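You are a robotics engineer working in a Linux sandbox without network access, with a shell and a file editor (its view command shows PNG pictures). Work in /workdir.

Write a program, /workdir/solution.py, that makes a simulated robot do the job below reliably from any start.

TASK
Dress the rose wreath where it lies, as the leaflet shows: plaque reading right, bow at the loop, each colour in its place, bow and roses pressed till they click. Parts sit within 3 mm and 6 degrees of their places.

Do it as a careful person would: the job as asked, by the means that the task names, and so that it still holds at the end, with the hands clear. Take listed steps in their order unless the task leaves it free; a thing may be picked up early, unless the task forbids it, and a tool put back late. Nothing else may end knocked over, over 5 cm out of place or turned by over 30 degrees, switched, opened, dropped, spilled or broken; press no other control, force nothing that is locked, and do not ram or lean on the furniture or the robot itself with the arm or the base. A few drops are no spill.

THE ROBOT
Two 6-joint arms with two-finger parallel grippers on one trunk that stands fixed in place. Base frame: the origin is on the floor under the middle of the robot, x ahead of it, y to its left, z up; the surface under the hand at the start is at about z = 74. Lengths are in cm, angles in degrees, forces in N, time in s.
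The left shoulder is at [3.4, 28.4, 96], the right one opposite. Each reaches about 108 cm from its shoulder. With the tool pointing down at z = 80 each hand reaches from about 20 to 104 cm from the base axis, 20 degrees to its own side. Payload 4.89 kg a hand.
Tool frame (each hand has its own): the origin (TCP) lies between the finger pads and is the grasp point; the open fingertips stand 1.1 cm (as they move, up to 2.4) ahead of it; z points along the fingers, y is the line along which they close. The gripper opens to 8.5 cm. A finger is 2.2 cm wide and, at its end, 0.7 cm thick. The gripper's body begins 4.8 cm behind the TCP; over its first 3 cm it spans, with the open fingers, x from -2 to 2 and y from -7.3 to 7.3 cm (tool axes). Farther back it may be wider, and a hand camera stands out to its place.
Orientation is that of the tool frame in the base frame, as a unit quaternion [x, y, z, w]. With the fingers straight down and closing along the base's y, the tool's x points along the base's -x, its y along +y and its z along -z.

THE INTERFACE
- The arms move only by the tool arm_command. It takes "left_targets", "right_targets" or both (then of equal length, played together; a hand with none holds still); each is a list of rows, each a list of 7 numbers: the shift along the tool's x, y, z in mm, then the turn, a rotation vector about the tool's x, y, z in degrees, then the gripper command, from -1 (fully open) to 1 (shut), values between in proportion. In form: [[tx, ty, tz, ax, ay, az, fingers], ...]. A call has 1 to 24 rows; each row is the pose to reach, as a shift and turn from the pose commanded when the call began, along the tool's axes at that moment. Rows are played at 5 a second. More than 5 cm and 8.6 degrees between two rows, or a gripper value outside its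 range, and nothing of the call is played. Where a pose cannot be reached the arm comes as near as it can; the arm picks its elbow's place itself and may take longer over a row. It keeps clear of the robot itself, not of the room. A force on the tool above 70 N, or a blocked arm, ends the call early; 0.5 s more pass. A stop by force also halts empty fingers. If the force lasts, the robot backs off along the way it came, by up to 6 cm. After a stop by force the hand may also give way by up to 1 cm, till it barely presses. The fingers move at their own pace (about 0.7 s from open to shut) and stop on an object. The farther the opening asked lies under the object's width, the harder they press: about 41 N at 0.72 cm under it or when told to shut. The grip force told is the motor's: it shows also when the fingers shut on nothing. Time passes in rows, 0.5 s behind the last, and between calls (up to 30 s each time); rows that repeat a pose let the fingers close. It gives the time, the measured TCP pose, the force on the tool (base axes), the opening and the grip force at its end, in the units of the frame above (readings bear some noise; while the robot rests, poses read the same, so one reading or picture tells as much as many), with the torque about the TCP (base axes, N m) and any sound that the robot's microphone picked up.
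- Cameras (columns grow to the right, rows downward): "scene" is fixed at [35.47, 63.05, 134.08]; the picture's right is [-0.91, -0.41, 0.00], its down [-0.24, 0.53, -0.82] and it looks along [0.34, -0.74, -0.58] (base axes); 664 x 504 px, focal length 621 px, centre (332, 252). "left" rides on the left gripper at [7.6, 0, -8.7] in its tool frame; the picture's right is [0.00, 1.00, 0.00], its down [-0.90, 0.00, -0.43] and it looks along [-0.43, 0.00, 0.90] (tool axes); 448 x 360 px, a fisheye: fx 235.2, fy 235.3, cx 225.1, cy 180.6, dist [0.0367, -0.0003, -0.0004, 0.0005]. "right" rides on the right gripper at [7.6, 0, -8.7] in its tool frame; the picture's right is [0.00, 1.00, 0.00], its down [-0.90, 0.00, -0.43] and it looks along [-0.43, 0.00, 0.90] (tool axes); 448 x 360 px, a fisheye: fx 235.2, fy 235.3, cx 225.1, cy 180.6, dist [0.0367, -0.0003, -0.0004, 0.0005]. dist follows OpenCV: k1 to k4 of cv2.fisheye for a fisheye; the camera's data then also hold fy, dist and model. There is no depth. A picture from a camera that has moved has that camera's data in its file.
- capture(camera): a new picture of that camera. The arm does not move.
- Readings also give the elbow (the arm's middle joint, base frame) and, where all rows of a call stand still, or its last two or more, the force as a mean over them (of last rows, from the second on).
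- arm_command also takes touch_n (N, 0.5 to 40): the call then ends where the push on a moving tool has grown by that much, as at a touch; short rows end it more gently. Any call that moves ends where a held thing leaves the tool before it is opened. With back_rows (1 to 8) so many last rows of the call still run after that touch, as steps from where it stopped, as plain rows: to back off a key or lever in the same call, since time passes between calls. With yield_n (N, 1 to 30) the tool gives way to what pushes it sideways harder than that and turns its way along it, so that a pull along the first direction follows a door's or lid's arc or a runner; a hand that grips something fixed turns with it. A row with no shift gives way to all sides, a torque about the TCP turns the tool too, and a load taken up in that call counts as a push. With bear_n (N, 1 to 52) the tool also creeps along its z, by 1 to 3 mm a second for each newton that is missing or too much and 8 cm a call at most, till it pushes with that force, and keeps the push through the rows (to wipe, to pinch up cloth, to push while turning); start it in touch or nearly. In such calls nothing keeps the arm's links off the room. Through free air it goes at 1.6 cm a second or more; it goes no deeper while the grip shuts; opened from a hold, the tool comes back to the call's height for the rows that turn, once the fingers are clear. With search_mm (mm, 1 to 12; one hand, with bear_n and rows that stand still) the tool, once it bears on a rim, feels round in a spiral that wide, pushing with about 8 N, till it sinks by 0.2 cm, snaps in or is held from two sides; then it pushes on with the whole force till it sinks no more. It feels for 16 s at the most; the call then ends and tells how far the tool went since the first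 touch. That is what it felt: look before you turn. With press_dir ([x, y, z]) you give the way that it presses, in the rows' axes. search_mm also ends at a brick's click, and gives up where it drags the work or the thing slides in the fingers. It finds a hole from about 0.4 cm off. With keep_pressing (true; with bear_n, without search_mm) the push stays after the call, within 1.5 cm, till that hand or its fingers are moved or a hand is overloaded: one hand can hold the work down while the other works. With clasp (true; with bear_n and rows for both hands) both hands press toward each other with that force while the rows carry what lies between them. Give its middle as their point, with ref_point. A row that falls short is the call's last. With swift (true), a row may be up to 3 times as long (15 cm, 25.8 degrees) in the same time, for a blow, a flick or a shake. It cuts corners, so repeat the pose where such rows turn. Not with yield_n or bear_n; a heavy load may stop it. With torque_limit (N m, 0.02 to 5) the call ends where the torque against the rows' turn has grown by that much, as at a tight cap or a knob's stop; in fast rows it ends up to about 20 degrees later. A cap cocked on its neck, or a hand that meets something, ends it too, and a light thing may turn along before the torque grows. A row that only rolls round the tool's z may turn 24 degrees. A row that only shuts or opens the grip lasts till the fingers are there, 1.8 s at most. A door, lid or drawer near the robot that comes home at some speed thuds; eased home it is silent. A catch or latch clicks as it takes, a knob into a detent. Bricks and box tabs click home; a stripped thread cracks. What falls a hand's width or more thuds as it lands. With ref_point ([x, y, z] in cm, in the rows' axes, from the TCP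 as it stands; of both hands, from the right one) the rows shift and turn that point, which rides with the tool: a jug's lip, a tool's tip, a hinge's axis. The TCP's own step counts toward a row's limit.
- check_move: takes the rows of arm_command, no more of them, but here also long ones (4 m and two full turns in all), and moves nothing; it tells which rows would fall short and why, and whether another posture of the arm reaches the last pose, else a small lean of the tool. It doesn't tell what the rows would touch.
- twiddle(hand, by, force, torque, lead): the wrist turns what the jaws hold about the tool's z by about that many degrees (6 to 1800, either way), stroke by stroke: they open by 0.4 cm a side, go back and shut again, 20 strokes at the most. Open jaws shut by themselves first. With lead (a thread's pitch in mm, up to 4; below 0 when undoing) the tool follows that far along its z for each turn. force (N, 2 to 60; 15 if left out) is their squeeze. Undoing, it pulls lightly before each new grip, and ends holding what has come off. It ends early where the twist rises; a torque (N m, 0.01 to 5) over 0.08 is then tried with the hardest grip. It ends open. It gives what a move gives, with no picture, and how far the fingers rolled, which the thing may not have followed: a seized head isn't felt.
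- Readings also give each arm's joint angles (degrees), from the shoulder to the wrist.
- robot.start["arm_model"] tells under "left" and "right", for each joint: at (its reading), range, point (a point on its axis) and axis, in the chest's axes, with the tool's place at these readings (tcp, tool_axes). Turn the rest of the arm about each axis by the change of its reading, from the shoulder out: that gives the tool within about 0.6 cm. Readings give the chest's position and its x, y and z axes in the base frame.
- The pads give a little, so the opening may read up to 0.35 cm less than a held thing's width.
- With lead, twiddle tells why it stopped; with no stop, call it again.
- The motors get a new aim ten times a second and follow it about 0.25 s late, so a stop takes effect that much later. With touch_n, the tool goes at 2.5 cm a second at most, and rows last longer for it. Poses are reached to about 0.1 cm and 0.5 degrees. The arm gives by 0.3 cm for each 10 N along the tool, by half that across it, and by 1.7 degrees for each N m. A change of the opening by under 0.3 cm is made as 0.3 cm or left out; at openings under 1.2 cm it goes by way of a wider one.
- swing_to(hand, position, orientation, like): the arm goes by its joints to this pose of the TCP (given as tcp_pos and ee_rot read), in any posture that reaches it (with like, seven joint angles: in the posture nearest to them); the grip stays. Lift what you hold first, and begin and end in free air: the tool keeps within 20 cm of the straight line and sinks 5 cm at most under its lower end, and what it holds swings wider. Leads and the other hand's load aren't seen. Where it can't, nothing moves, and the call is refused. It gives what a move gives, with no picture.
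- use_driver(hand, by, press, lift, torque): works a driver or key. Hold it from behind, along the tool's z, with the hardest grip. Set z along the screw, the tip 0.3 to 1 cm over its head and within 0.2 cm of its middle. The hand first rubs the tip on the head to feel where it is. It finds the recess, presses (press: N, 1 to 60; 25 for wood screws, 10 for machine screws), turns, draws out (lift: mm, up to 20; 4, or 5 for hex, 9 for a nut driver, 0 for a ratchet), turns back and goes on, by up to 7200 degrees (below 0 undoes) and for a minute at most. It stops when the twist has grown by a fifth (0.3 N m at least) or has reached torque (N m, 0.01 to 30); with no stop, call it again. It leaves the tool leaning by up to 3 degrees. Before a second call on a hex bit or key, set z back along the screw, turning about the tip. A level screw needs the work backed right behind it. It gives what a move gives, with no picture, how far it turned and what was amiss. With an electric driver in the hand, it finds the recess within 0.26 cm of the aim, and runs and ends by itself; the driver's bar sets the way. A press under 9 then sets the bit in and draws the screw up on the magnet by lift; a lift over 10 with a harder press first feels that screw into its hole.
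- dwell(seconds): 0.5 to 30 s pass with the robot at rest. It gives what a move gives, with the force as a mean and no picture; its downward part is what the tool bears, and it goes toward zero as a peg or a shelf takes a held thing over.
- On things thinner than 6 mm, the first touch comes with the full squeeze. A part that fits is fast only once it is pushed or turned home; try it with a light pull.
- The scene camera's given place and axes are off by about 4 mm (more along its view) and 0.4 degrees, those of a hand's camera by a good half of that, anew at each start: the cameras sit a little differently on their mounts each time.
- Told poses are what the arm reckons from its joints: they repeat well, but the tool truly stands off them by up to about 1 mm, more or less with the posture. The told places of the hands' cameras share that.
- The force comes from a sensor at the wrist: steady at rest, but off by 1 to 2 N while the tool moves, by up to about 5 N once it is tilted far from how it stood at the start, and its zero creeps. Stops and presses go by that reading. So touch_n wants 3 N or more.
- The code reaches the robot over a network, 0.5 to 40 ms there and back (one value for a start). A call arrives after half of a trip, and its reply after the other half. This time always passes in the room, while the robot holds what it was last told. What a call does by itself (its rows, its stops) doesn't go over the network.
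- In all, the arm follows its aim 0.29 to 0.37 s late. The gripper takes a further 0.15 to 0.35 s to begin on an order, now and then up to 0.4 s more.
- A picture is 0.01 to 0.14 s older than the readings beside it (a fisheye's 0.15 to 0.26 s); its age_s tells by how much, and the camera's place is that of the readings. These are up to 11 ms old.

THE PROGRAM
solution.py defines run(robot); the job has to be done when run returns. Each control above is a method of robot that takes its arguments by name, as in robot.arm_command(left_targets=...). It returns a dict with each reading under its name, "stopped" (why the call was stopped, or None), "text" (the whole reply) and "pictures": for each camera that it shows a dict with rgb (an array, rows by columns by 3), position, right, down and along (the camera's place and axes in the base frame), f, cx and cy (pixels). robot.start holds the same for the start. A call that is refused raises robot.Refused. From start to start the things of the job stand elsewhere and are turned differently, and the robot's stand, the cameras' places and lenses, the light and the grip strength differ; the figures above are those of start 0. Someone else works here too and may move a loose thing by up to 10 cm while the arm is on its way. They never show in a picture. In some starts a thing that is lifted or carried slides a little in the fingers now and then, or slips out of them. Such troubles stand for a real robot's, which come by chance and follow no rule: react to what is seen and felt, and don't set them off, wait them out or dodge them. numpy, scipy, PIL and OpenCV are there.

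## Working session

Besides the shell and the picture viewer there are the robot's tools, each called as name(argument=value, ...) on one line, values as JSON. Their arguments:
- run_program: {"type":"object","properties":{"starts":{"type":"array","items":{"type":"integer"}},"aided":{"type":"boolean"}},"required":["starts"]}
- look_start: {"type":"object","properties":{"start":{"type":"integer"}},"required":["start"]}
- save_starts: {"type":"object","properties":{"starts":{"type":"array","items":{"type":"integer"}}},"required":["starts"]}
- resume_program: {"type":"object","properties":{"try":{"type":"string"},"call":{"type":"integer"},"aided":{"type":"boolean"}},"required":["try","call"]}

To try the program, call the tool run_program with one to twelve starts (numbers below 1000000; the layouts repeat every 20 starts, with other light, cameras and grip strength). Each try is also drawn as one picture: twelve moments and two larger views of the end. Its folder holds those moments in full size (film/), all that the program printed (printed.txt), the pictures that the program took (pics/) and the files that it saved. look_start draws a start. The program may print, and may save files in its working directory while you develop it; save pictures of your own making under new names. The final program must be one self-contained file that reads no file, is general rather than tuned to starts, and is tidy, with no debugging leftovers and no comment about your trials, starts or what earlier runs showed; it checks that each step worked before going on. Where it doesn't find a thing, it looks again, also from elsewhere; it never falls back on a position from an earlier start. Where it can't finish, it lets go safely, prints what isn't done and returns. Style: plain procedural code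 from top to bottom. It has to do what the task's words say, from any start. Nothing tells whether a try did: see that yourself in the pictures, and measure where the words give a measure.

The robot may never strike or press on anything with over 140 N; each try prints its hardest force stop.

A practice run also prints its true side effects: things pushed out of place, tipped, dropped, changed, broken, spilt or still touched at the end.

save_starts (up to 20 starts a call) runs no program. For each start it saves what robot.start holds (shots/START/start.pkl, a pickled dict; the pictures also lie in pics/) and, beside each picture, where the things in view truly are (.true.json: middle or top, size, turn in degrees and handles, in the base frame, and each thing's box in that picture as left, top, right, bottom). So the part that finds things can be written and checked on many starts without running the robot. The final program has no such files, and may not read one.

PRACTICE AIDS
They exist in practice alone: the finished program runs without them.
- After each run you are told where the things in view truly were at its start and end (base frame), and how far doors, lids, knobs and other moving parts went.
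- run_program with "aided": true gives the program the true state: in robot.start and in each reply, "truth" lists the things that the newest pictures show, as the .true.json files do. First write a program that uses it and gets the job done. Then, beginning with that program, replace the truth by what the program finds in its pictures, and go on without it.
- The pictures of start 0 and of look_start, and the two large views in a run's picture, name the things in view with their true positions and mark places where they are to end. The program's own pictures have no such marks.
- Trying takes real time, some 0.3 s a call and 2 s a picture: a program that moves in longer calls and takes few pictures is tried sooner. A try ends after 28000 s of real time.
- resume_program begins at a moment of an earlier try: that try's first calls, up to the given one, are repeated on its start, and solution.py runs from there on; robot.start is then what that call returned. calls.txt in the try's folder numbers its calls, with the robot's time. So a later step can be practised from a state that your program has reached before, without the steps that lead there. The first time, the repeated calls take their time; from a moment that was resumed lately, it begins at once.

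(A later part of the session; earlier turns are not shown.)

```bash
cd /workdir/dev; cat motion.py; cat dbg.py; cat build.sh; cat lib.py
```

```text
import itertools

import numpy as np
import cv2
from scipy.optimize import least_squares
from scipy.spatial.transform import Rotation as Rot

HANDS = ("left", "right")
SIDE = {"left": 1.0, "right": -1.0}
OTHER = {"left": "right", "right": "left"}
UP = np.array([0.0, 0.0, 1.0])
DOWN = np.diag([-1.0, 1.0, -1.0])
CAMERA_AT = np.array([7.6, 0.0, -8.7])
JOINTS = [0, 1, 3, 4, 5, 6]
MAX_CALLS = 2500

state = {}


class Trouble(Exception):
    """A step did not work out; the caller may try again."""


class GiveUp(Exception):
    """The job cannot be carried on."""


def unit(v):
    v = np.asarray(v, float)
    return v / max(np.linalg.norm(v), 1e-9)


def turn(axis, degrees):
    return cv2.Rodrigues(unit(axis) * np.radians(degrees))[0]


def rotvec(R):
    return Rot.from_matrix(R).as_rotvec(degrees=True)


def angle(a, b):
    return np.degrees(np.arccos(np.clip(unit(a) @ unit(b), -1, 1)))


def swing(a, b):
    """The smallest rotation that takes direction a to direction b."""
    axis = np.cross(unit(a), unit(b))
    return turn(axis, angle(a, b)) if np.linalg.norm(axis) > 1e-7 else np.eye(3)


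def tip_ahead(opening):
    """How far the fingertips stand ahead of the TCP at this opening."""
    return 2.4 - 5.715 + np.sqrt(5.715 ** 2 - (opening / 2 - 0.6) ** 2)


def pose(hand):
    now = state["now"]
    return np.array(now[hand + "_tcp_pos"]), Rot.from_quat(now[hand + "_ee_rot"]).as_matrix()


def joints(hand):
    return np.array(state["now"][hand + "_joint angles"])[JOINTS]


def forward(hand, q):
    """Tool place and axes, joint axes and joint points for these joint angles."""
    model = state["arms"][hand]
    R, t, axes, points = state["chest_axes"], state["chest"], [], []
    for j, a in zip(JOINTS, q):
        axis, point = np.array(model["axis"][j]), np.array(model["point"][j])
        axes.append(R @ axis)
        points.append(R @ point + t)
        step = turn(axis, a - model["at"][j])
        R, t = R @ step, t + R @ (point - step @ point)
    return R @ model["tcp"] + t, R @ np.array(model["tool_axes"]).T, np.array(axes), np.array(points)


def inverse(hand, p, R, q=None):
    """Joint angles for a pose, in the arm's usual posture; None where there are none."""
    q = np.array(state["rest"][hand] if q is None else q, float)
    for _ in range(40):
        p0, R0, axes, points = forward(hand, q)
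        error = np.r_[(p - p0) / 20, cv2.Rodrigues(R @ R0.T)[0].ravel()]
        if np.abs(error).max() < 2e-3:
            q[5] = (q[5] + 180) % 360 - 180
            return q
        J = np.vstack([np.cross(axes, p0 - points).T / 20, axes.T])
        step = np.linalg.solve(J.T @ J + 1e-3 * np.eye(6), J.T @ error)
        q += np.degrees(step * min(1.0, 0.5 / np.abs(step).max()))
    return None


def call(control, **arguments):
    state["calls"] += 1
    if state["calls"] > MAX_CALLS:
        raise GiveUp("too many attempts")
    reply = getattr(state["robot"], control)(**arguments)
    state["heard"] += str(reply.get("heard", ""))
    if "left_tcp_pos" in reply:
        state["now"] = reply
    return reply


def row(hand, shift=(0, 0, 0), spin=(0, 0, 0)):
    fingers = np.clip(1 - state["opening"][hand] / 4.25, -1, 1)
    return [float(v) for v in (*(10 * np.asarray(shift, float)), *spin, fingers)]


def route(hand, goal):
    """A function of 0..1 that gives the poses on the way to a goal, and its length and turn.
    The wrist rolls the way that keeps it within its range."""
    (p0, R0), (p1, R1) = pose(hand), goal
    lean = rotvec(swing(R0[:, 2], R1[:, 2]))
    leaned = Rot.from_rotvec(lean, degrees=True).as_matrix() @ R0
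    roll = rotvec(leaned.T @ R1)[2]
    q = inverse(hand, p1, R1, joints(hand)) if abs(roll) > 15 else None
    if q is not None:
        _, R, axes, _ = forward(hand, q)
        needed = (q[5] - joints(hand)[5]) * np.sign(axes[5] @ R[:, 2])
        roll += 360 * np.round((needed - roll) / 360)

    def at(s):
        return p0 + s * (p1 - p0), Rot.from_rotvec(s * lean, degrees=True).as_matrix() @ R0 @ turn(UP, s * roll)
    return at, np.linalg.norm(p1 - p0), np.hypot(np.linalg.norm(lean), roll)


def move(goals, opening=None, step=4.5, settle=1, **options):
    """Moves one or both hands along straight lines to their goals (place, axes)."""
    state["opening"].update(opening or {})
    routes = {hand: route(hand, goal) for hand, goal in goals.items()}
    count = max(int(np.ceil(max(length / step, spin / 7.8, 1))) for _, length, spin in routes.values())
    for first in range(0, count, 20):
        last = min(count, first + 20)
        rows = {}
        for hand, (at, _, _) in routes.items():
            p0, R0 = at(first / count)
            stops = [at(i / count) for i in range(first + 1, last + 1)] + [at(1.0)] * (settle if last == count else 0)
            rows[hand + "_targets"] = [row(hand, R0.T @ (p - p0), rotvec(R0.T @ R)) for p, R in stops]
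        reply = call("arm_command", **rows, **options)
        if reply["stopped"]:
            return reply
    return reply


def miss(goals):
    """How far the hands are from their goals, in cm; ten degrees count as one."""
    return max(max(np.linalg.norm(p - pose(hand)[0]), np.linalg.norm(rotvec(pose(hand)[1].T @ R)) / 10)
               for hand, (p, R) in goals.items())


def go(goals, opening=None, step=4.5, settle=1, within=0.6):
    """A move through free air, corrected once if need be, and checked for having arrived."""
    reply = move(goals, opening, step, settle)
    if not reply["stopped"] and within < miss(goals) < 2.5:
        reply = move(goals, None, step, settle)
    if reply["stopped"] or miss(goals) > max(within, 1.0):
        raise Trouble(f"a hand did not get to its goal ({reply['stopped'] or 'out of reach'})")


def set_opening(hand, opening):
    state["opening"][hand] = opening
    return call("arm_command", **{hand + "_targets": [row(hand)]})


def begin(robot):
    start = robot.start
    state.update(robot=robot, now=start, calls=0, heard="", arms=start["arm_model"],
                 chest=np.array(start["chest position"]), chest_axes=np.array(start["chest axes"]).T,
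                 opening={hand: min(8.5, start[hand + "_opening"]) for hand in HANDS})
    state.update(ring={}, done=[], loose=[], tried=[], snags=[], load={hand: None for hand in HANDS},
                 fix={hand: np.zeros(6) for hand in HANDS}, cast={hand: np.zeros(2) for hand in HANDS})
    state.update(rest={hand: joints(hand) for hand in HANDS}, home={hand: pose(hand) for hand in HANDS})


import time, pickle, sys
np.set_printoptions(precision=2, suppress=True, linewidth=200)
T0 = time.time(); LIMIT = 3400
LOG = open('log.txt', 'w', buffering=1)
def log(*a): print(f"{time.time()-T0:.0f}s/{state['now']['clock']:.0f}/#{state['calls']}", *a, file=LOG)
def truth(kind, p):
    T = [t for t in state.get('truth') or [] if kind.replace('wood', 'plaque') in t['name']]
    return min(T, key=lambda t: np.linalg.norm(np.array(t['centre']) - p)) if T else None
def centre(kind, place): return place[0] + place[1] @ {'bow': [-1.1, 0, .12], 'plaque': [0, 0, -.1], 'wood': [0, 0, -.1]}.get(kind, [0, 0, .4])
def versus(kind, place):
    c = centre(kind, place); t = truth(kind, c); R = place[1]
    yaw = '' if PARTS[kind]['round'] else f" yaw {np.degrees(np.arctan2(-R[1,1],-R[0,1])):.0f}/{t and t['yaw']}"
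    return f"{c} err {c-t['centre'] if t else ''} tilt {angle(R[:,2],UP):.0f}/{t and t['tilt']}{yaw}"
def wrap(name, after):
    f = globals()[name]
    def g(*a, **k):
        try: r = f(*a, **k)
        except Trouble as e:
            log(name, 'TROUBLE', e); raise
        after(r, *a, **k); return r
    globals()[name] = g
_call = call
def call(control, **a):
    if time.time() - T0 > LIMIT: raise SystemExit('watchdog')
    r = _call(control, **a)
    if r.get('truth'): state['truth'] = r['truth']
    for k in r:
        if 'out of reach' in k: log('!!', k[:5], r[k])
    if r.get('heard'): log('heard', r['heard'])
    if r.get('stopped') and 'as was asked' not in r['stopped']: log('STOPPED', r['stopped'][:150])
    return r
def dump(name, obj): pickle.dump(obj, open(f"{state['calls']:04d}_{name}.pkl", 'wb'))
def slim(pics): return [{k: v for k, v in p.items() if k != 'raw'} | {'free': p['free'].astype(np.uint8)} for p in pics]
wrap('find_ring', lambda r, p: log('ring', *state['ring'].values(), *state['fix'].values()))
_np = note_parts
def note_parts(pics, middle, half):
    if half > 20 and state['calls'] > 50: dump('over', dict(pics=slim(pics), ring=state['ring'], done=state['done'], truth=state.get('truth')))
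    _np(pics, middle, half)
wrap('find_parts', lambda r, k: log('parts', [(k[:2], (p - state['ring']['left'][:3])[:2].round().astype(int).tolist()) for k, p in state['loose']]))
wrap('fit_part', lambda r, pics, kind, g: (log('fit', kind, versus(kind, r[0]), 'q %.2f' % r[1]), dump('part', dict(pics=slim(pics), kind=kind, guess=g, place=r[0], truth=truth(kind, g)))))
def _pg(r, hand, kind, place, slot=None):
    direct = slot is not None
    if r[1]:
        grip, (p, R), held = r[1]; gc = held[0] + held[1] @ np.array(grip['point'])
        log('plan', hand, slot, 'direct' if direct else 'RELAY', f"c{r[0]:.1f} w{grip['width']} lean {angle(R[:,2],-UP):.0f}+{angle(held[1][:,2],-UP):.0f} bite {tip_ahead(grip['width'])-gc[2]:.2f} shift {gc[0]:.1f}")
    else: log('plan', hand, slot, direct, 'NONE')
wrap('plan_grasp', _pg)
wrap('take', lambda r, h, *a: log('took', state['now'][h + '_opening'], state['now'][h + '_grip_force'], 'cmd', round(state['opening'][h], 2)))
_fh = fit_held
def fit_held(kind, held, shots):
    dump('held', dict(kind=kind, held=held, shots=[(slim([p])[0], q) for p, q in shots]))
    return _fh(kind, held, shots)
def _held(r, kind, held, shots):
    p, R = shots[-1][1]
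    if r is None: return log('held NONE', len(shots))
    log('held', state['fit'].x, 'res %.1f' % np.abs(state['fit'].fun[:-9]).max(), versus(kind, (p + R @ r[0], R @ r[1])))
wrap('fit_held', _held)
wrap('ring_now', lambda r, h, s: log('ring_now', None if r is None else r - state['ring'][h]))
def _fd(r, h, g, step):
    if r > .15 or step < .2: log('feel %.2f' % r, (pose(h)[0] - g[0])[:2])
wrap('feel_down', _fd)
wrap('press', lambda r, h, f: log('pressed', f, 'z %.2f' % pose(h)[0][2], state['now'][h + '_opening'], state['now'][h + '_grip_force']))
wrap('insert', lambda r, *a: None)
wrap('press_top', lambda r, *a: log('top %.2f' % r))
wrap('look_over', lambda r: log('LOOKED OVER', state['done']))
wrap('free_hands', lambda r: None)
wrap('lay_down', lambda r, *a: log('laid down'))
wrap('dress', lambda r, *a: log('== done', state['done']))
DROP = float('__DROP__')
_call2 = call; RNG = np.random.default_rng(int(time.time() * 1e6) % 2 ** 31)
def call(control, **a):
    for h in HANDS:
        rows = a.get(h + '_targets')
        if DROP and rows and len(a) == 1 and state['load'][h] and holds(h) and len(rows) > 2 and pose(h)[0][2] > 77.5:
            p, R = pose(h); C = state['ring'][h][:3]
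            for k, r in enumerate(rows):
                q = p + R @ np.array(r[:3]) / 10
                rate = DROP * (4 if np.linalg.norm((q - C)[:2]) < 11 else 2 if q[0] > C[0] - 12 else .5)
                if RNG.random() < .2 * rate and state.get('drops', 0) < 9:
                    state['drops'] = state.get('drops', 0) + 1
                    rows = [list(x) for x in (rows + [rows[-1]] * 3)[:k + 3]][:24]
                    for x in rows[k:]: x[6] = max(-1, x[6] - .35)
                    _call2(control, **{h + '_targets': rows}); log('FAKE DROP', state['load'][h][0], (q - C).round(1))
                    r = _call2(control, **{h + '_targets': [row(h)] * 3})
                    return dict(r, stopped='fake drop')
    return _call2(control, **a)
#!/bin/bash
cd /workdir/dev
cat motion.py vision.py parts.py seek.py plan.py job.py > ../solution.py
[ "$1" = dbg ] && sed "s/__DROP__/${2:-0}/" dbg.py >> ../solution.py
python3 -m py_compile ../solution.py && wc -l ../solution.py
for f in ('motion','vision','parts','seek','plan','job'): exec(open('/workdir/dev/'+f+'.py').read())
from sheet import *; import glob,json,time,sys
np.set_printoptions(precision=2,suppress=True,linewidth=200)
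class Rb: pass
def fat(p): return dict(p,free=p['free'].astype(np.float32))
def peg_overlay(pic,tip,up,z=3,r=45):
    line=sight_peg(pic,tip,up); uv0=project(pic,tip).round().astype(int)
    im=crop(pic['rgb'],*uv0,r,z).copy(); f=lambda p:tuple(np.round((project(pic,p)-uv0+r+.5)*z).astype(int))
    cv2.circle(im,f(tip),3,(0,0,255),1); cv2.line(im,f(tip),f(tip+up),(0,0,255),1)
    if line is not None: cv2.line(im,f(line[0]),f(line[1]),(0,255,0),1)
    cv2.putText(im,'%.2f'%state['contrast'],(5,20),0,.6,(255,0,0),1); return im
```

```bash
cd /workdir/dev; cat parts.py; cat vision.py
```

```text
# ---------------------------------------------------------------- colours

# Each material's range of log(R/G), log(B/G), with grey half way between the ring's white and the board's blue.
TINTS = {"board": [(-0.15, 0.11), (-0.02, 0.02)], "white": [(0.02, -0.01), (0.10, -0.12)],
         "wood": [(0.17, -0.23), (0.50, -0.85)], "leaf": [(-0.02, -0.22), (-0.09, -0.85)],
         "yellow": [(0.11, -0.29), (0.35, -1.20)], "pink": [(0.25, 0.08), (1.10, 0.35)],
         "purple": [(0.15, 0.22), (0.55, 0.85)], "plaque": [(0.06, 0.05), (0.08, 0.17)],
         "bow": [(-0.38, 0.00), (-1.30, -0.03)]}


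def tint(rgb):
    light = np.log(rgb.astype(np.float32) + 6)
    return light[..., ::2] - light[..., 1:2]


def colour_cast(pics, ring):
    """The tint that a camera gives to grey, taken from the ring's face and the board round it."""
    white = np.concatenate([HOLES[:9] * f for f in (0.8, 0.88, 1.12, 1.2)])
    board = np.concatenate([HOLES[1:9] * f - 1.4 * UP for f in (1.45, 1.5, 1.55)])
    middles = []
    for points in (white, board):
        rgb = np.concatenate([sample(blur(pic["rgb"], 1), project(pic, on_ring(ring, points))[None])[0] for pic in pics])
        middles.append(np.median(tint(rgb[rgb.mean(1) > 45]), 0))
    return np.mean(middles, 0)


def materials(rgb, cast):
    """For each material, how likely each pixel is to show it."""
    rgb = blur(rgb, 0.7)
    seen = tint(rgb) - cast
    noise = 0.022 + 1.5 / (rgb.mean(2) + 6)
    odds = {}
    for name, (a, b) in TINTS.items():
        line = np.subtract(b, a)
        along = np.clip((seen - a) @ line / (line @ line), 0, 1)
        odds[name] = (1 + (((seen - a - along[..., None] * line) ** 2).sum(2) / noise ** 2) / 6) ** -4
    total = sum(odds.values())
    lit = np.clip((rgb.max(2) - 22) / 14, 0, 1)
    return {name: (lit * v / total).astype(np.float32) for name, v in odds.items()} | {"lit": lit}


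# ---------------------------------------------------------------- the parts
# A part's frame: the origin in the middle of its underside, z up, x towards the loop once it is in place.

def circle(radius, z, count=12, y=0.0):
    a = np.arange(count) * 2 * np.pi / count
    return np.c_[radius * np.cos(a), radius * np.sin(a) + y, np.full(count, z)]


def box(xs, ys, zs):
    return np.array([(x, y, z) for x in xs for y in ys for z in zs], float)


def peg(length, y=0.0):
    return np.concatenate([circle(0.25, 0, 8, y), circle(0.25, 0.1 - length, 8, y), circle(0.17, -length, 8, y)])


def rose_shape():
    head = [circle(r, z) for r, z in ((0.7, 0.05), (1.3, 0.4), (1.72, 0.95), (1.45, 1.4), (0.7, 1.72))]
    return [np.concatenate(head)]


def bow_shape():
    band = [(0.4, 0.62), (1.7, 0.22), (2.35, 0.2), (2.6, 0.68), (2.35, 1.16), (1.7, 1.14), (0.4, 0.72)]
    edges = [box(np.array([-1, 1]) * (0.22 + 0.3 * y), [y], [z]) for y, z in band]
    half = [np.concatenate(pair) for pair in zip(edges, edges[1:])]
    half += [np.array([(-0.3, 0.0, 0), (-0.1, 0.45, 0), (-2.5, 1.35, 0), tip]) for tip in ((-2.7, 2.15, 0), (-3.2, 0.95, 0))]
    return half + [piece * [1, -1, 1] for piece in half] + [box((-0.5, 0.5), (-0.42, 0.42), (0.1, 1.15))]


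def plaque_outline(z):
    corner = circle(1.15, z, 16)
    return np.concatenate([corner + shift for shift in box((-0.65, 0.65), (-2.8, 2.8), [0])])


ROSE = dict(body=rose_shape(), pegs=[0.0], peg_length=1.0, middle=0.9, top=1.8, lies_at=51, radius=1.75, blob=0.9, round=True)
BOW = dict(body=bow_shape(), pegs=[0.0], peg_length=1.0, middle=0.6, top=1.2, lies_at=58, radius=3.2, blob=1.0, round=False)
PLAQUE = dict(body=[plaque_outline(0.6)], pegs=[2.4, -2.4], peg_length=0.8, middle=0.6, top=0.6, lies_at=27, radius=4.1,
              blob=1.5, round=False)
# Each kind goes by the name of the material that it shows; "wood" is the plaque lying on its face.
PARTS = {"pink": ROSE, "yellow": ROSE, "purple": ROSE, "bow": BOW, "plaque": PLAQUE,
         "wood": dict(PLAQUE, body=[np.concatenate([plaque_outline(0), plaque_outline(0.6)])], middle=0.3)}
for shape in PARTS.values():
    shape["outward"] = [np.array([unit(v) for v in piece - piece.mean(0)]) for piece in shape["body"]]

PALM = ((-2.0, 2.0), (-7.4, 7.4), (-9.0, -4.8))


def finger_boxes(opening):
    """The fingers as boxes in the tool's frame: tip, pad with its back, and knuckle."""
    w, tip = opening / 2, tip_ahead(opening)
    half = [((-1.1, 1.1), (w, w + 0.7), (tip - 0.7, tip)), ((-1.1, 1.1), (w, w + 1.45), (tip - 4.2, tip - 0.7)),
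            ((-2.0, 2.0), (w, w + 3.4), (tip - 6.5, tip - 4.2))]
    return half + [(xs, (-ys[0], -ys[1]), zs) for xs, ys, zs in half]


def part_points(kind, place):
    """The corners of a part's body and pegs."""
    part = PARTS[kind]
    return place[0] + np.concatenate(part["body"] + [peg(part["peg_length"], y) for y in part["pegs"]]) @ place[1].T


def unhidden(pic, hand_pose, opening, load=None):
    """The pixels of a hand's picture that its own gripper and its load leave free."""
    p, R = hand_pose
    mask = np.ones(pic["rgb"].shape[:2], np.uint8)
    pieces = [box(*[np.linspace(*ends, 4) for ends in sides]) for sides in finger_boxes(opening) + [PALM]]
    for piece in pieces + ([part_points(*load)] if load else []):
        cv2.fillConvexPoly(mask, cv2.convexHull(np.round(project(pic, p + piece @ R.T)).astype(np.int32)), 0)
    return mask.astype(np.float32)


def window(pic, middle, half, cell):
    """A cut-out round a place as a pinhole camera would see it, with what each pixel is made of."""
    reach = np.linalg.norm(middle - pic["at"])
    axes = swing(pic["axes"][:, 2], middle - pic["at"]) @ pic["axes"]
    flat = level_grid([0, 0, reach], half, cell).transpose(1, 0, 2)
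    uv = project(pic, pic["at"] + flat @ axes.T)
    rgb = sample(pic["rgb"], uv)
    lens = np.array([[reach / cell, 0, len(flat) // 2], [0, reach / cell, len(flat) // 2], [0, 0, 1]]) @ axes.T
    view = dict(rgb=rgb, lens=lens, at=pic["at"], **materials(rgb, pic["cast"]))
    view["free"] = view["lit"] * sample(pic["free"], uv)
    return view


def pixels(view, points):
    h = (points - view["at"]) @ view["lens"].T
    return h[:, :2] / h[:, 2:]


def silhouette(view, pieces):
    """The pixels that convex pieces cover in a cut-out."""
    mask = np.zeros(view["rgb"].shape[:2], np.uint8)
    if pieces:
        corners = np.round(16 * pixels(view, np.concatenate(pieces))).astype(np.int32)
        first = 0
        for piece in pieces:
            cv2.fillConvexPoly(mask, cv2.convexHull(corners[first:first + len(piece)]), 1, cv2.LINE_8, 4)
            first += len(piece)
    return mask


def climb(score, start, spread, rounds, crowd=20):
    """Seeks the highest score near a start by a shrinking random search."""
    random = np.random.default_rng(0)
    middle, spread = np.array(start, float), np.array(spread, float)
    best = (score(middle), middle)
    for _ in range(rounds):
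        tries = middle + spread * random.standard_normal((crowd, len(middle)))
        scores = np.array([score(x) for x in tries])
        good = tries[np.argsort(-scores)[:crowd // 4]]
        spread = 0.6 * spread + 0.4 * np.sqrt(((good - middle) ** 2).mean(0))
        middle = good.mean(0)
        best = max(best, (scores.max(), good[0]), (score(middle), middle), key=lambda pair: pair[0])
    return best


def nudged(kind, place, x):
    """A part's place shifted by x[:3] and turned about its middle by x[3:6] degrees."""
    p, R = place
    middle = PARTS[kind]["middle"]
    R1 = R @ cv2.Rodrigues(np.radians(x[3:6]))[0]
    return p + x[:3] + middle * (R[:, 2] - R1[:, 2]), R1


def prepare(views, kind):
    """Adds to each cut-out what its pixels say for and against the part's body and its pegs."""
    for view in views:
        body = view[kind]
        if kind == "plaque":
            body = cv2.morphologyEx(body, cv2.MORPH_CLOSE, cv2.getStructuringElement(cv2.MORPH_ELLIPSE, (9, 9)))
        view["for body"] = view["free"] * (2 * body + PARTS[kind]["round"] * view["leaf"] - 1)
        view["for peg"] = view["free"] * (2 * (view["wood"] + view["yellow"] + view["leaf"]) - 1)
        view["for underside"] = view["free"] * (2 * (view["wood"] + view["leaf"]) - 1) - view["for body"]


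def agreement(views, kind, place, swell=0.0):
    """How well the part at this place explains the cut-outs, in pixels. Swell allows for blurred colours."""
    (p, R), part = place, PARTS[kind]
    body = [p + (piece + swell * outward) @ R.T for piece, outward in zip(part["body"], part["outward"])]
    stem = [p + piece @ R.T for piece in [peg(part["peg_length"])] + part["round"] * [circle(0.8, 0)]]
    total = 0.0
    for view in views:
        mask = silhouette(view, body)
        total += view["for body"][mask > 0].sum()
        if len(part["pegs"]) == 1:
            shown = silhouette(view, stem)
            total += view["for peg"][shown > mask].sum()
            if (view["at"] - p) @ R[:, 2] < 0:
                total += view["for underside"][shown & mask > 0].sum()
    return total


def likeness(view, kind, place):
    """The share of the part's visible outline that has the part's colour, and the share that is visible."""
    p, R = place
    mask = silhouette(view, [p + piece @ R.T for piece in PARTS[kind]["body"]]) > 0
    votes = np.maximum(view["for body"], view["for peg"]) if (view["at"] - p) @ R[:, 2] < 0 else view["for body"]
    seen = view["free"][mask].sum()
    return 0.5 + 0.5 * votes[mask].sum() / max(seen, 1), seen / max(mask.sum(), 1)


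def blob_middle(pics, kind, guess):
    """The place where the lines of sight to the part's colour meet."""
    radius = PARTS[kind]["radius"]
    for _ in range(3):
        A, b = 0.02 * np.eye(3), 0.02 * guess
        for pic in pics:
            view = window(pic, guess, radius + 1.5, 0.12)
            weight = cv2.erode(view[kind] * view["free"], np.ones((2, 2), np.uint8))
            rows, columns = np.indices(weight.shape)
            weight = weight * (np.hypot(rows - len(rows) // 2, columns - len(rows) // 2) < (radius + 1.2) / 0.12)
            if weight.sum() > 25:
                ray = unit(np.linalg.solve(view["lens"], [(weight * columns).sum(), (weight * rows).sum(), weight.sum()]))
                across = np.eye(3) - np.outer(ray, ray)
                A, b = A + across, b + across @ pic["at"]
        guess = np.linalg.solve(A, b)
    return guess


def attitudes(kind):
    """A spread of ways in which the part may lie."""
    count = 80 if PARTS[kind]["round"] else 60
    z = 1 - (np.arange(count) + 0.5) * 2 / count
    ups = np.c_[np.sqrt(1 - z * z) * np.cos(2.4 * np.arange(count)), np.sqrt(1 - z * z) * np.sin(2.4 * np.arange(count)), z]
    yaws = [0] if PARTS[kind]["round"] else np.arange(0, 360 if kind == "bow" else 180, 20)
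    ups = ups[{"plaque": z > 0.2, "wood": z < -0.2}.get(kind, z < 1)]
    return [swing(UP, up) @ turn(UP, yaw) for up in ups for yaw in yaws]


def fit_part(pics, kind, guess):
    """The part's place and axes from pictures taken from several sides, and how well they fit (0 to 1).
    A part that seems nearly level is taken to be level."""
    part = PARTS[kind]
    middle = blob_middle(pics, kind, guess)
    views = [window(pic, middle, part["radius"] + 1.3, 0.06) for pic in pics]
    prepare(views, kind)
    heart = np.array([-0.65 if kind == "bow" else 0, 0, part["middle"]])
    places = [(middle - R @ heart, R) for R in attitudes(kind)]
    places.sort(key=lambda place: -agreement(views, kind, place))
    spin = 0 if part["round"] else 1
    results = []
    for place in places:
        if len(results) < 5 and all(unlike(kind, place[1], R) > 35 for _, _, R in results):
            score, x = climb(lambda x: agreement(views, kind, nudged(kind, place, x)), np.zeros(6),
                             [0.2, 0.2, 0.2, 9, 9, 9 * spin], 9, 16)
            results.append((score * (1 + 0.04 * place[1][2, 2]), nudged(kind, place, x), place[1]))
    place = max(results, key=lambda result: result[0])[1]
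    _, x = climb(lambda x: agreement(views, kind, nudged(kind, place, x), x[6]), np.zeros(7),
                 [0.1, 0.1, 0.15, 4, 4, 3 * spin, 0.06], 25, 24)
    place = nudged(kind, place, x)
    up = place[1][:, 2]
    if abs(up[2]) > (0.9 if part["round"] else 0.993):
        level = swing(up, np.sign(up[2]) * UP) @ place[1]
        place = place[0] + part["middle"] * (up - level[:, 2]), level
        _, x = climb(lambda x: agreement(views, kind, nudged(kind, place, x), x[6]), np.zeros(7),
                     [0.12, 0.12, 0.12, 0, 0, 1.5 * spin, 0.06], 15)
        place = nudged(kind, place, x)
    if kind == "plaque" and not reads_right(pics, place):
        place = place[0], place[1] @ turn(UP, 180)
    return place, np.median([likeness(view, kind, place)[0] for view in views])


def unlike(kind, A, B):
    return angle(A[:, 2], B[:, 2]) if PARTS[kind]["round"] else np.linalg.norm(rotvec(A.T @ B))


def reads_right(pics, place):
    """Whether the text's top is towards the place's x: the tall letters W and l stand in the word's left half."""
    p, R = place
    tall = box(np.arange(0.55, 1.0, 0.05), np.arange(0.0, 2.8, 0.05), [0.6])
    votes = 0.0
    for pic in pics:
        upright, inverted = [sample(log_grey(pic), project(pic, p + (tall * [s, s, 1]) @ R.T)[None]) for s in (1, -1)]
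        votes += np.clip(upright.mean() - np.percentile(upright, 10) - inverted.mean() + np.percentile(inverted, 10), -0.15, 0.15)
    return votes > 0


# ---------------------------------------------------------------- cameras

def corrected(raw, fix):
    """A picture with its camera's place and axes, put right by the mount's error (shift, turn)."""
    axes = np.array([raw["right"], raw["down"], raw["along"]]).T
    return dict(raw, raw=raw, at=raw["position"] + axes @ fix[:3],
                axes=axes @ Rot.from_rotvec(fix[3:], degrees=True).as_matrix())


def project(pic, points):
    d = (np.asarray(points) - pic["at"]) @ pic["axes"]
    side = np.hypot(d[..., 0], d[..., 1]) + 1e-9
    off = np.arctan2(side, d[..., 2])
    if "dist" in pic:
        scale = off * np.polyval([*pic["dist"][::-1], 1.0], off * off) / side
    else:
        scale = np.tan(np.minimum(off, 1.5)) / side
    return d[..., :2] * scale[..., None] * [pic["f"], pic.get("fy", pic["f"])] + [pic["cx"], pic["cy"]]


def sample(image, uv):
    uv = uv.astype(np.float32)
    return cv2.remap(image, uv[..., 0], uv[..., 1], cv2.INTER_LINEAR)


def level_grid(middle, half, cell):
    """Points of a level square round the middle; rows run along x, columns along y."""
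    steps = np.arange(-round(half / cell), round(half / cell) + 1) * cell
    x, y = np.meshgrid(steps, steps, indexing="ij")
    return np.asarray(middle) + np.stack([x, y, 0 * x], -1)


def blur(image, sigma):
    return cv2.GaussianBlur(image.astype(np.float32), (0, 0), sigma)


def log_grey(pic):
    return np.log(pic["rgb"].astype(np.float32).mean(2) + 12)


# ---------------------------------------------------------------- the ring

HOLES = np.array([[7.5 * np.cos(a), -7.5 * np.sin(a), 0] for a in np.radians(40 * np.arange(9))]
                 + [[0, 2.4, 0], [0, -2.4, 0]])


def on_ring(ring, points):
    """Base-frame places of points given in the ring's frame: x to the loop, z = 0 on its top."""
    return np.asarray(points, float) @ turn(UP, ring[3]).T + ring[:3]


def rough_ring(pics, top):
    """The ring's middle: a light band with green leaves round a dark inside. None if it isn't seen."""
    grid = level_grid([65, 0, top], 50, 0.4)
    r = np.linalg.norm(level_grid([0, 0, 0], 12, 0.4), axis=-1)
    band, inside, outside = [(m / m.sum()).astype(np.float32) for m in
                             ((r > 5.8) & (r < 9), r < 4.6, (r > 10.2) & (r < 11.5))]
    total = 0
    for pic in pics:
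        uv = project(pic, grid)
        rgb = np.log(sample(pic["rgb"], uv).astype(np.float32) + 12)
        green = np.minimum(rgb[..., 1] - rgb[..., 0], rgb[..., 1] - rgb[..., 2])
        grey = np.maximum(rgb.mean(2), np.log(50))
        light = np.minimum(cv2.filter2D(grey, -1, band - inside), cv2.filter2D(grey, -1, band - outside))
        leaves = cv2.filter2D(np.clip(green - blur(green, 8), 0, 0.2), -1, band)
        total = total + np.maximum(light, 0) * leaves
    best = np.unravel_index(np.argmax(total), total.shape)
    return grid[best] if total[best] > 0.003 else None


def darkness(pic, grid):
    """How much each grid point looks like a small dark hole with light wood all round it."""
    grey = sample(log_grey(pic), project(pic, grid))
    soft = blur(grey, 1.0)
    around = [np.roll(soft, (round(5.5 * np.cos(a)), round(5.5 * np.sin(a))), (0, 1)) for a in np.arange(12) * np.pi / 6]
    return np.clip(np.min(around, 0) - soft, 0, 0.8)


def match_ring(pics, middle):
    """The ring's place and turn, from the pattern of its holes."""
    grid = level_grid(middle, 12, 0.1)
    dark = blur(sum(cv2.dilate(darkness(pic, grid), np.ones((5, 5), np.uint8)) for pic in pics), 1.5) / len(pics)
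    best = (-1, None)
    for yaw in np.arange(-180, 180, 1.0):
        cells = np.round(HOLES @ turn(UP, yaw).T * 10).astype(int) + 120
        score = sum(dark[i - 30:i + 31, j - 30:j + 31] for i, j, _ in cells) / len(HOLES)
        i, j = np.unravel_index(np.argmax(score), score.shape)
        if score[i, j] > best[0]:
            best = (score[i, j], np.r_[grid[i + 90, j + 90], yaw])
    return best[1]


def hole_pixel(pic, place, reach):
    """Where the hole near this place lies in the picture; None if it isn't plainly seen."""
    grid = level_grid(place, 1.6, 0.1)
    dark = darkness(pic, grid) * (np.linalg.norm(grid - place, axis=-1) <= reach)
    if dark.max() < 0.3:
        return None
    spot = grid[np.unravel_index(np.argmax(blur(dark, 1.0)), dark.shape)]
    for _ in range(2):
        grid = level_grid(spot, 0.6, 0.04)
        grey = sample(pic["rgb"].astype(np.float32).mean(2), project(pic, grid))
        r = np.linalg.norm(grid - spot, axis=-1)
        light = np.median(grey[(r > 0.45) & (r < 0.6)])
        weight = np.clip((light - grey) / (light - grey[r < 0.3].min() + 1e-6), 0.25, 0.6) - 0.25
        weight *= r < 0.45
        spot = np.tensordot(weight, grid, 2) / max(weight.sum(), 1e-9)
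    return project(pic, spot) if 0.12 < np.count_nonzero(weight) * 0.04 ** 2 < 0.5 else None


def fit_ring(pics, ring):
    """Fits the ring's place and turn, at its given height, and the camera's mount to the holes in the pictures."""
    x = np.r_[ring, np.zeros(6)]
    for reach in (0.9, 0.4):
        sights = [(pic["raw"], hole, hole_pixel(corrected(pic["raw"], x[4:]), on_ring(x[:4], hole), reach))
                  for pic in pics for hole in HOLES]
        sights = [sight for sight in sights if sight[2] is not None]
        if len(sights) < len(HOLES):
            return ring, np.zeros(6), np.inf

        def misfit(x):
            errors = [project(corrected(raw, x[4:]), on_ring(x[:4], hole)) - uv for raw, hole, uv in sights]
            return np.r_[np.ravel(errors), 100 * (x[2] - ring[2]), x[4:]]
        fit = least_squares(misfit, x, loss="soft_l1", f_scale=0.7)
        x = fit.x
    return x[:4], x[4:], np.sqrt(np.mean(fit.fun ** 2))
```

```bash
cd /workdir; cut -c1-190 runs/016_start6/log.txt | head -230
```

```text
14s/18/#9 feel 0.45 [-0.02 -0.03]
21s/21/#11 pressed 3 z 78.62 0.0 26.1
22s/22/#12 top 0.05
41s/43/#21 feel 0.31 [-0.01  0.04]
49s/46/#23 pressed 3 z 78.53 0.0 30.1
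51s/47/#24 top -0.09
52s/47/#24 ring [60.99 -1.48 76.25  0.01] [60.91 -1.55 76.16  0.12] [-0.03 -0.03 -0.32 -0.27  0.24  0.22] [ 0.22  0.22 -0.47  0.04  0.24  0.13]
61s/52/#30 parts [('pi', [-9, -26]), ('pi', [-11, 22]), ('pi', [1, 15]), ('bo', [14, 20]), ('pu', [-11, -16]), ('pu', [1, 21]), ('ye', [0, -15]), ('pl', [15, -13]), ('ye', [4, -22]), ('ye', 
74s/65/#37 fit plaque [ 76.43 -14.36  75.54] err [-0.07 -0.06  0.04] tilt 0/0 yaw 177/177.0 q 0.86
74s/65/#37 plan right 0 direct c0.0 w3.55 lean 0+0 bite 0.30 shift 0.0
84s/75/#41 took 3.52 17.4 cmd 3.15
107s/93/#49 held [-0.06  0.01  0.02 -0.26 -1.16  0.43  0.01  0.17  0.11] res 1.0 [35.94 -0.38 81.74] err [-0.06  0.02  0.04] tilt 36/36 yaw -44/-44.0
116s/99/#52 ring_now [ 0.04  0.02  0.   -0.03]
124s/105/#55 feel 0.08 [-0.02 -0.01]
132s/108/#57 pressed 8 z 78.54 3.52 18.1
141s/116/#61 feel 0.42 [-0.    0.04]
148s/119/#63 pressed 6 z 79.15 0.0 26.3
151s/121/#64 top 0.02
152s/121/#65 == done [0]
170s/134/#72 fit bow [75.11 17.71 76.08] err [0.11 0.01 0.18] tilt 30/30 yaw -3/-3.0 q 0.97
170s/134/#72 plan left 1 direct c1.5 w1.3 lean 15+15 bite 0.15 shift -0.0
181s/144/#76 took 1.32 19.1 cmd 0.85
215s/162/#84 held [-0.07  0.    0.12 -0.11  0.88 -0.   -0.23 -0.02 -0.01] res 0.7 [36.59  1.25 81.73] err [0.19 0.05 0.03] tilt 37/36 yaw 138/137.0
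230s/172/#87 STOPPED stopped in row 12 (left hand): the held thing left the tool; the commanded pose is now the measured one
230s/172/#87 insert TROUBLE a hand did not get to its goal (stopped in row 12 (left hand): the held thing left the tool; the commanded pose is now the measured one)
230s/172/#87 dress TROUBLE a hand did not get to its goal (stopped in row 12 (left hand): the held thing left the tool; the commanded pose is now the measured one)
241s/178/#93 parts [('pi', [-9, -26]), ('pi', [-11, 22]), ('pi', [1, 15]), ('bo', [7, 2]), ('pu', [-11, -16]), ('pu', [1, 21]), ('ye', [0, -15]), ('ye', [4, -22]), ('ye', [-15, 14])]
259s/190/#100 fit bow [67.36  0.18 77.39] err [-0.04 -0.02  0.09] tilt 0/0 yaw -90/-90.0 q 0.95
259s/190/#100 plan right 1 direct c0.0 w5.2 lean 0+0 bite 0.45 shift 0.0
272s/201/#105 took 5.2 17.6 cmd 4.9
293s/213/#110 STOPPED stopped in row 17 (right hand): the held thing left the tool; the commanded pose is now the measured one
296s/215/#111 dress TROUBLE a hand did not get to its goal (stopped in row 17 (right hand): the held thing left the tool; the commanded pose is now the measured one)
307s/221/#117 parts [('pi', [-9, -26]), ('pi', [-11, 22]), ('pi', [1, 15]), ('pu', [-11, -16]), ('pu', [1, 21]), ('ye', [0, -15]), ('ye', [4, -22]), ('ye', [-15, 14]), ('bo', [-22, 2])]
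323s/233/#124 fit bow [38.21  1.24 75.68] err [ 0.01 -0.06  0.08] tilt 58/58 yaw -105/-105.0 q 0.74
323s/233/#124 plan right 1 direct c1.7 w5.2 lean 33+25 bite 0.30 shift 0.0
336s/245/#129 took 5.2 17.1 cmd 4.9
364s/262/#137 held [ 0.14  0.01 -0.01 -0.25  0.3   0.    0.01 -0.    0.  ] res 0.2 [36.34 -1.47 81.83] err [ 0.04 -0.07 -0.07] tilt 29/29 yaw 31/31.0
375s/269/#140 ring_now [-0.1   0.02 -0.    0.08]
383s/274/#143 feel 0.94 [ 0.01 -0.02]
391s/277/#145 pressed 8 z 78.82 5.2 18.3
401s/286/#149 heard snap
401s/286/#149 feel 0.55 [ 0.09 -0.04]
402s/287/#150 top 0.15
417s/297/#156 fit bow [67.21 -1.44 76.4 ] err [-0.09 -0.04 -0.  ] tilt 0/0 yaw -90/-90.0 q 0.95
417s/297/#156 == done [0, 1]
434s/311/#163 fit pink [61.47 13.52 76.54] err [0.07 0.02 0.04] tilt 0/0 q 0.98
434s/311/#163 plan left 4 direct c0.0 w3.3 lean 0+0 bite 0.60 shift 0.0
448s/322/#169 took 3.27 9.1 cmd 3.0
475s/339/#177 held [-0.03 -0.01  0.01  0.37 -0.43 -0.   -0.22 -0.   -0.  ] res 0.5 [35.93  0.73 82.41] err [0.13 0.03 0.11] tilt 36/35
487s/346/#180 ring_now [-0.04 -0.02  0.    0.11]
498s/351/#182 feel 0.11 [-0.   -0.03]
503s/353/#183 heard snap
506s/354/#184 pressed 8 z 78.92 3.33 10.0
511s/356/#187 == done [0, 1, 4]
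525s/365/#193 fit pink [49.43 20.82 76.14] err [ 0.13  0.02 -0.06] tilt 0/0 q 0.98
525s/365/#193 plan left 3 direct c0.0 w3.3 lean 0+0 bite 0.60 shift 0.0
543s/379/#199 took 3.25 9.1 cmd 3.0
563s/390/#204 STOPPED stopped in row 17 (left hand): the held thing left the tool; the commanded pose is now the measured one
566s/393/#205 dress TROUBLE a hand did not get to its goal (stopped in row 17 (left hand): the held thing left the tool; the commanded pose is now the measured one)
576s/398/#211 parts [('pi', [-9, -26]), ('pu', [-11, -16]), ('pu', [1, 21]), ('pi', [-28, 0]), ('ye', [0, -15]), ('ye', [4, -22]), ('ye', [-15, 14])]
594s/411/#218 fit pink [ 51.67 -27.61  76.13] err [-0.03 -0.11 -0.07] tilt 0/0 q 0.99
594s/411/#218 plan right 2 direct c0.0 w3.3 lean 0+0 bite 0.60 shift 0.0
613s/424/#224 took 3.27 8.6 cmd 3.0
648s/441/#232 held NONE 3
655s/445/#234 held [-0.26 -0.03 -0.48 -3.57  2.74 -0.    0.06 -0.03  0.05] res 0.4 [36.05 -1.24 82.63] err [-0.05 -0.04 -0.07] tilt 34/34
670s/452/#237 ring_now [-0.04  0.16  0.    0.22]
681s/457/#240 feel 0.71 [-0.01  0.03]
693s/460/#242 pressed 8 z 78.73 3.25 8.7
704s/468/#246 feel 0.53 [0.02 0.01]
710s/470/#247 heard snap
713s/471/#248 pressed 10 z 80.35 0.0 26.9
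716s/472/#249 top 0.02
717s/472/#250 == done [0, 1, 4, 2]
731s/482/#256 fit pink [32.93 -1.13 74.98] err [-0.07 -0.13 -0.02] tilt 52/51 q 0.97
731s/482/#256 plan right 3 direct c1.3 w3.3 lean 27+25 bite 0.60 shift 0.0
751s/498/#263 took 3.25 9.0 cmd 3.0
789s/512/#271 held [-0.18 -0.07  0.04 -1.93 -1.63 -0.    0.03  0.   -0.  ] res 0.4 [36.08 -0.54 82.28] err [-0.12  0.06 -0.02] tilt 26/28
810s/520/#274 ring_now [0.11 0.06 0.   0.02]
830s/527/#277 feel 0.15 [-0.01  0.01]
841s/529/#278 heard snap
849s/530/#279 pressed 8 z 78.78 3.27 10.6
857s/533/#282 == done [0, 1, 4, 2, 3]
876s/542/#288 fit yellow [ 61.33 -16.62  76.35] err [-0.07 -0.12 -0.15] tilt 0/0 q 0.94
876s/542/#288 plan right 5 direct c0.0 w3.3 lean 0+0 bite 0.60 shift 0.0
899s/554/#294 took 3.33 8.7 cmd 3.0
932s/571/#301 FAKE DROP yellow [-25.   -0.6   8. ]
935s/575/#303 dress TROUBLE a hand did not get to its goal (fake drop)
947s/582/#309 parts [('pu', [-11, -16]), ('pu', [1, 21]), ('ye', [4, -22]), ('ye', [-15, 14]), ('ye', [-21, 3])]
962s/594/#316 fit yellow [46.57 12.82 75.14] err [ 0.17  0.02 -0.26] tilt 0/0 q 0.89
962s/594/#316 plan left 7 direct c0.0 w3.3 lean 0+0 bite 0.60 shift 0.0
978s/609/#322 took 3.27 8.6 cmd 3.0
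1011s/625/#330 held [-0.05  0.06 -0.25 -3.7  -1.33  0.   -0.23  0.02  0.03] res 0.7 [35.94  0.96 82.62] err [ 0.04 -0.04  0.02] tilt 36/35
1022s/632/#332 FAKE DROP yellow [-4.9  4.5  8.6]
1024s/634/#333 insert TROUBLE a hand did not get to its goal (fake drop)
1024s/634/#333 dress TROUBLE a hand did not get to its goal (fake drop)
1035s/638/#339 parts [('pu', [-11, -16]), ('pu', [1, 21]), ('ye', [4, -22]), ('ye', [-5, 3]), ('ye', [-21, 3])]
1051s/651/#346 fit yellow [56.29  1.69 77.27] err [0.09 0.09 0.07] tilt 55/51 q 0.91
1052s/651/#346 plan left 7 direct c1.8 w3.3 lean 30+25 bite 0.45 shift -0.5
1069s/667/#353 took 3.25 8.7 cmd 3.0
1098s/683/#361 held [-0.02 -0.07 -0.05  4.47 -5.99  0.   -0.23 -0.    0.01] res 0.3 [35.6   1.   82.19] err [ 0.1   0.   -0.01] tilt 43/43
1113s/692/#365 ring_now [-0.11  0.   -0.    0.28]
1122s/697/#367 feel 0.29 [ 0.04 -0.03]
1133s/700/#369 pressed 8 z 78.97 3.27 10.3
1144s/708/#373 feel 0.51 [-0.04 -0.03]
1149s/710/#374 heard snap
1152s/711/#375 pressed 10 z 80.41 0.0 29.7
1154s/713/#376 top -0.01
1155s/713/#377 == done [0, 1, 4, 2, 3, 7]
1168s/722/#383 fit yellow [40.72  1.   74.06] err [ 0.12 -0.1  -1.34] tilt 0/180 q 0.84
1168s/722/#383 plan left 6 direct c0.5 w3.3 lean 0+0 bite 0.30 shift 0.0
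1183s/734/#389 took 3.33 10.9 cmd 3.0
1213s/752/#397 held NONE 3
1220s/756/#399 held NONE 4
1230s/760/#401 held NONE 5
1235s/763/#402 dress TROUBLE the held part's pegs are not made out
1250s/775/#407 laid down
1262s/784/#413 fit yellow [36.82  8.96 74.15] err [ 0.12 -0.04 -1.25] tilt 0/180 q 0.84
1262s/784/#413 plan left 6 direct c0.1 w3.3 lean 0+0 bite 0.45 shift 0.0
1278s/798/#419 took 3.33 11.4 cmd 3.0
1308s/814/#427 held NONE 3
1321s/821/#430 held NONE 4
1330s/826/#432 held NONE 5
1335s/828/#433 dress TROUBLE the held part's pegs are not made out
1354s/840/#438 laid down
1369s/849/#444 fit yellow [37.34  9.51 74.17] err [ 0.14 -0.09 -1.23] tilt 0/180 q 0.81
1369s/849/#444 plan left 6 direct c0.2 w3.3 lean 0+0 bite 0.45 shift 0.0
1383s/861/#450 took 3.33 13.1 cmd 3.0
1415s/878/#458 held NONE 3
1419s/881/#459 STOPPED stopped in row 9 (left hand): the held thing left the tool; the commanded pose is now the measured one
1421s/884/#460 dress TROUBLE a hand did not get to its goal (stopped in row 9 (left hand): the held thing left the tool; the commanded pose is now the measured one)
1433s/889/#466 parts [('pu', [-11, -16]), ('pu', [1, 21]), ('ye', [4, -22]), ('ye', [-26, 4])]
1450s/901/#473 fit yellow [ 64.92 -23.4   76.  ] err [ 0.02 -0.2  -0.2 ] tilt 0/0 q 0.93
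1450s/901/#473 plan right 5 direct c0.0 w3.3 lean 0+0 bite 0.60 shift 0.0
1465s/914/#479 took 3.25 8.3 cmd 3.0
1491s/931/#487 held [ 0.03 -0.03 -0.17  0.78  0.23 -0.    0.01 -0.01  0.02] res 0.2 [35.96 -0.9  82.43] err [-0.04  0.    0.03] tilt 34/35
1501s/937/#490 ring_now [0.01 0.13 0.   0.13]
1510s/943/#492 feel 0.13 [0.06 0.05]
1513s/944/#493 heard snap
1517s/946/#494 pressed 8 z 78.64 3.27 9.3
1522s/948/#497 == done [0, 1, 4, 2, 3, 7, 5]
1536s/960/#504 fit yellow [35.16  3.   74.15] err [ 0.16 -0.   -1.25] tilt 0/180 q 0.81
1536s/960/#504 plan left 6 direct c0.1 w3.3 lean 0+0 bite 0.45 shift 0.0
1549s/973/#510 took 3.27 10.3 cmd 3.0
1573s/991/#518 held NONE 3
1581s/997/#521 held NONE 4
1588s/1002/#523 held NONE 5
1592s/1005/#524 dress TROUBLE the held part's pegs are not made out
1605s/1017/#529 laid down
1614s/1026/#535 fit yellow [37.05  9.26 74.2 ] err [ 0.15 -0.04 -1.2 ] tilt 0/180 q 0.82
1614s/1026/#535 plan left 6 direct c0.1 w3.3 lean 0+0 bite 0.45 shift 0.0
1623s/1040/#541 took 3.33 11.0 cmd 3.0
1642s/1056/#549 held NONE 3
1649s/1063/#552 held NONE 4
1654s/1068/#554 held NONE 5
1657s/1070/#555 dress TROUBLE the held part's pegs are not made out
1667s/1082/#560 laid down
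1675s/1091/#566 fit yellow [36.91  9.21 74.15] err [ 0.11  0.01 -1.25] tilt 0/180 q 0.81
1675s/1091/#566 plan left 6 direct c0.2 w3.3 lean 0+0 bite 0.45 shift 0.0
1686s/1107/#573 took 3.25 8.8 cmd 3.0
1700s/1120/#580 FAKE DROP yellow [-25.    3.6   8.1]
1703s/1124/#582 dress TROUBLE a hand did not get to its goal (fake drop)
1710s/1129/#588 parts [('pu', [-11, -16]), ('pu', [1, 21]), ('ye', [-25, 2])]
1721s/1142/#595 fit yellow [35.78  0.47 74.12] err [ 0.18 -0.03 -1.28] tilt 0/180 q 0.82
1721s/1142/#595 plan left 6 direct c0.1 w3.3 lean 0+0 bite 0.45 shift 0.0
1732s/1157/#601 took 3.27 8.3 cmd 3.0
1747s/1172/#609 held NONE 3
1749s/1175/#610 FAKE DROP yellow [-25.    3.6   8.1]
1752s/1179/#612 dress TROUBLE a hand did not get to its goal (fake drop)
1760s/1184/#618 parts [('pu', [-11, -16]), ('pu', [1, 21]), ('ye', [-24, 0])]
1770s/1197/#625 fit yellow [37.01 -1.63 74.14] err [ 0.11 -0.03 -1.26] tilt 0/180 q 0.82
1771s/1197/#625 plan left 6 direct c0.1 w3.3 lean 0+0 bite 0.45 shift 0.0
1781s/1212/#631 took 3.27 8.1 cmd 3.0
1796s/1225/#638 FAKE DROP yellow [-25.    3.6   8.1]
1799s/1230/#640 dress TROUBLE a hand did not get to its goal (fake drop)
1808s/1235/#646 parts [('pu', [-11, -16]), ('pu', [1, 21]), ('ye', [-26, 2])]
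1820s/1247/#653 fit yellow [35.08  0.75 74.13] err [ 0.08 -0.05 -1.27] tilt 0/180 q 0.84
1820s/1247/#653 plan left 6 direct c0.1 w3.3 lean 0+0 bite 0.45 shift 0.0
1830s/1258/#659 took 3.33 12.8 cmd 3.0
1857s/1275/#667 held NONE 3
1868s/1281/#670 held NONE 4
1876s/1286/#672 held NONE 5
1880s/1289/#673 dress TROUBLE the held part's pegs are not made out
1897s/1301/#678 laid down
1909s/1310/#684 fit yellow [37.1   9.3  74.11] err [ 0.1   0.   -1.29] tilt 0/180 q 0.80
1909s/1310/#684 plan left 6 direct c0.2 w3.3 lean 0+0 bite 0.45 shift 0.0
1921s/1322/#690 took 3.33 11.3 cmd 3.0
1947s/1338/#698 held NONE 3
1952s/1342/#700 held NONE 4
1960s/1346/#702 held NONE 5
1964s/1350/#703 dress TROUBLE the held part's pegs are not made out
1967s/1353/#704 STOPPED stopped in row 12 (left hand): the held thing left the tool; the commanded pose is now the measured one
1967s/1353/#704 lay_down TROUBLE a hand did not get to its goal (stopped in row 12 (left hand): the held thing left the tool; the commanded pose is now the measured one)
1967s/1353/#704 free_hands TROUBLE a hand did not get to its goal (stopped in row 12 (left hand): the held thing left the tool; the commanded pose is now the measured one)
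1977s/1358/#710 parts [('pu', [-11, -16]), ('pu', [1, 21]), ('ye', [-22, 6])]
1990s/1370/#717 fit yellow [39.45  4.82 74.15] err [ 0.05  0.02 -1.25] tilt 0/180 q 0.80
1990s/1370/#717 plan left 6 direct c0.2 w3.3 lean 0+0 bite 0.45 shift 0.0
2000s/1382/#723 took 3.33 7.9 cmd 3.0
2022s/1398/#730 FAKE DROP yellow [-25.    3.7   8.1]
2025s/1402/#732 dress TROUBLE a hand did not get to its goal (fake drop)
2035s/1407/#738 parts [('pu', [-11, -16]), ('pu', [1, 21]), ('ye', [-24, 2])]
2051s/1420/#745 fit yellow [36.96  0.49 74.17] err [ 0.16 -0.01 -1.23] tilt 0/180 q 0.81
2051s/1420/#745 plan left 6 direct c0.1 w3.3 lean 0+0 bite 0.45 shift 0.0
2062s/1432/#751 took 3.27 9.0 cmd 3.0
2087s/1448/#759 held NONE 3
2096s/1454/#762 held NONE 4
2103s/1459/#764 held NONE 5
2106s/1462/#765 dress TROUBLE the held part's pegs are not made out
2115s/1470/#767 STOPPED stopped in row 17 (left hand): the held thing left the tool; the commanded pose is now the measured one
2118s/1473/#770 laid down
2128s/1482/#776 fit yellow [38.31  8.2  74.29] err [ 1.41 -1.   -6.41] tilt 0/180 q 0.75
2128s/1482/#776 plan left 6 direct c0.0 w3.3 lean 0+0 bite 0.60 shift 0.0
2142s/1496/#782 took 3.33 12.0 cmd 3.0
2169s/1513/#790 held NONE 3
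2175s/1516/#791 STOPPED stopped in row 16 (left hand): the held thing left the tool; the commanded pose is now the measured one
2178s/1519/#792 dress TROUBLE a hand did not get to its goal (stopped in row 16 (left hand): the held thing left the tool; the commanded pose is now the measured one)
2187s/1524/#798 parts [('pu', [-11, -16]), ('pu', [1, 21]), ('ye', [-24, 1])]
2201s/1537/#805 fit yellow [37.02 -0.66 74.19] err [ 0.12  0.04 -1.21] tilt 0/180 q 0.82
2201s/1537/#805 plan left 6 direct c0.2 w3.3 lean 0+0 bite 0.45 shift 0.0
2213s/1549/#811 took 3.27 12.4 cmd 3.0
2241s/1566/#819 held NONE 3
2247s/1570/#821 held NONE 4
2255s/1575/#823 held NONE 5
2258s/1578/#824 dress TROUBLE the held part's pegs are not made out
2271s/1590/#829 laid down
2282s/1599/#835 fit yellow [37.23  9.53 74.2 ] err [ 0.13  0.03 -1.2 ] tilt 0/180 q 0.79
2283s/1599/#835 plan left 6 direct c0.2 w3.3 lean 0+0 bite 0.45 shift 0.0
2297s/1615/#842 took 3.27 10.5 cmd 3.0
2323s/1630/#850 held NONE 3
2333s/1637/#853 held NONE 4
2339s/1642/#855 held NONE 5
```

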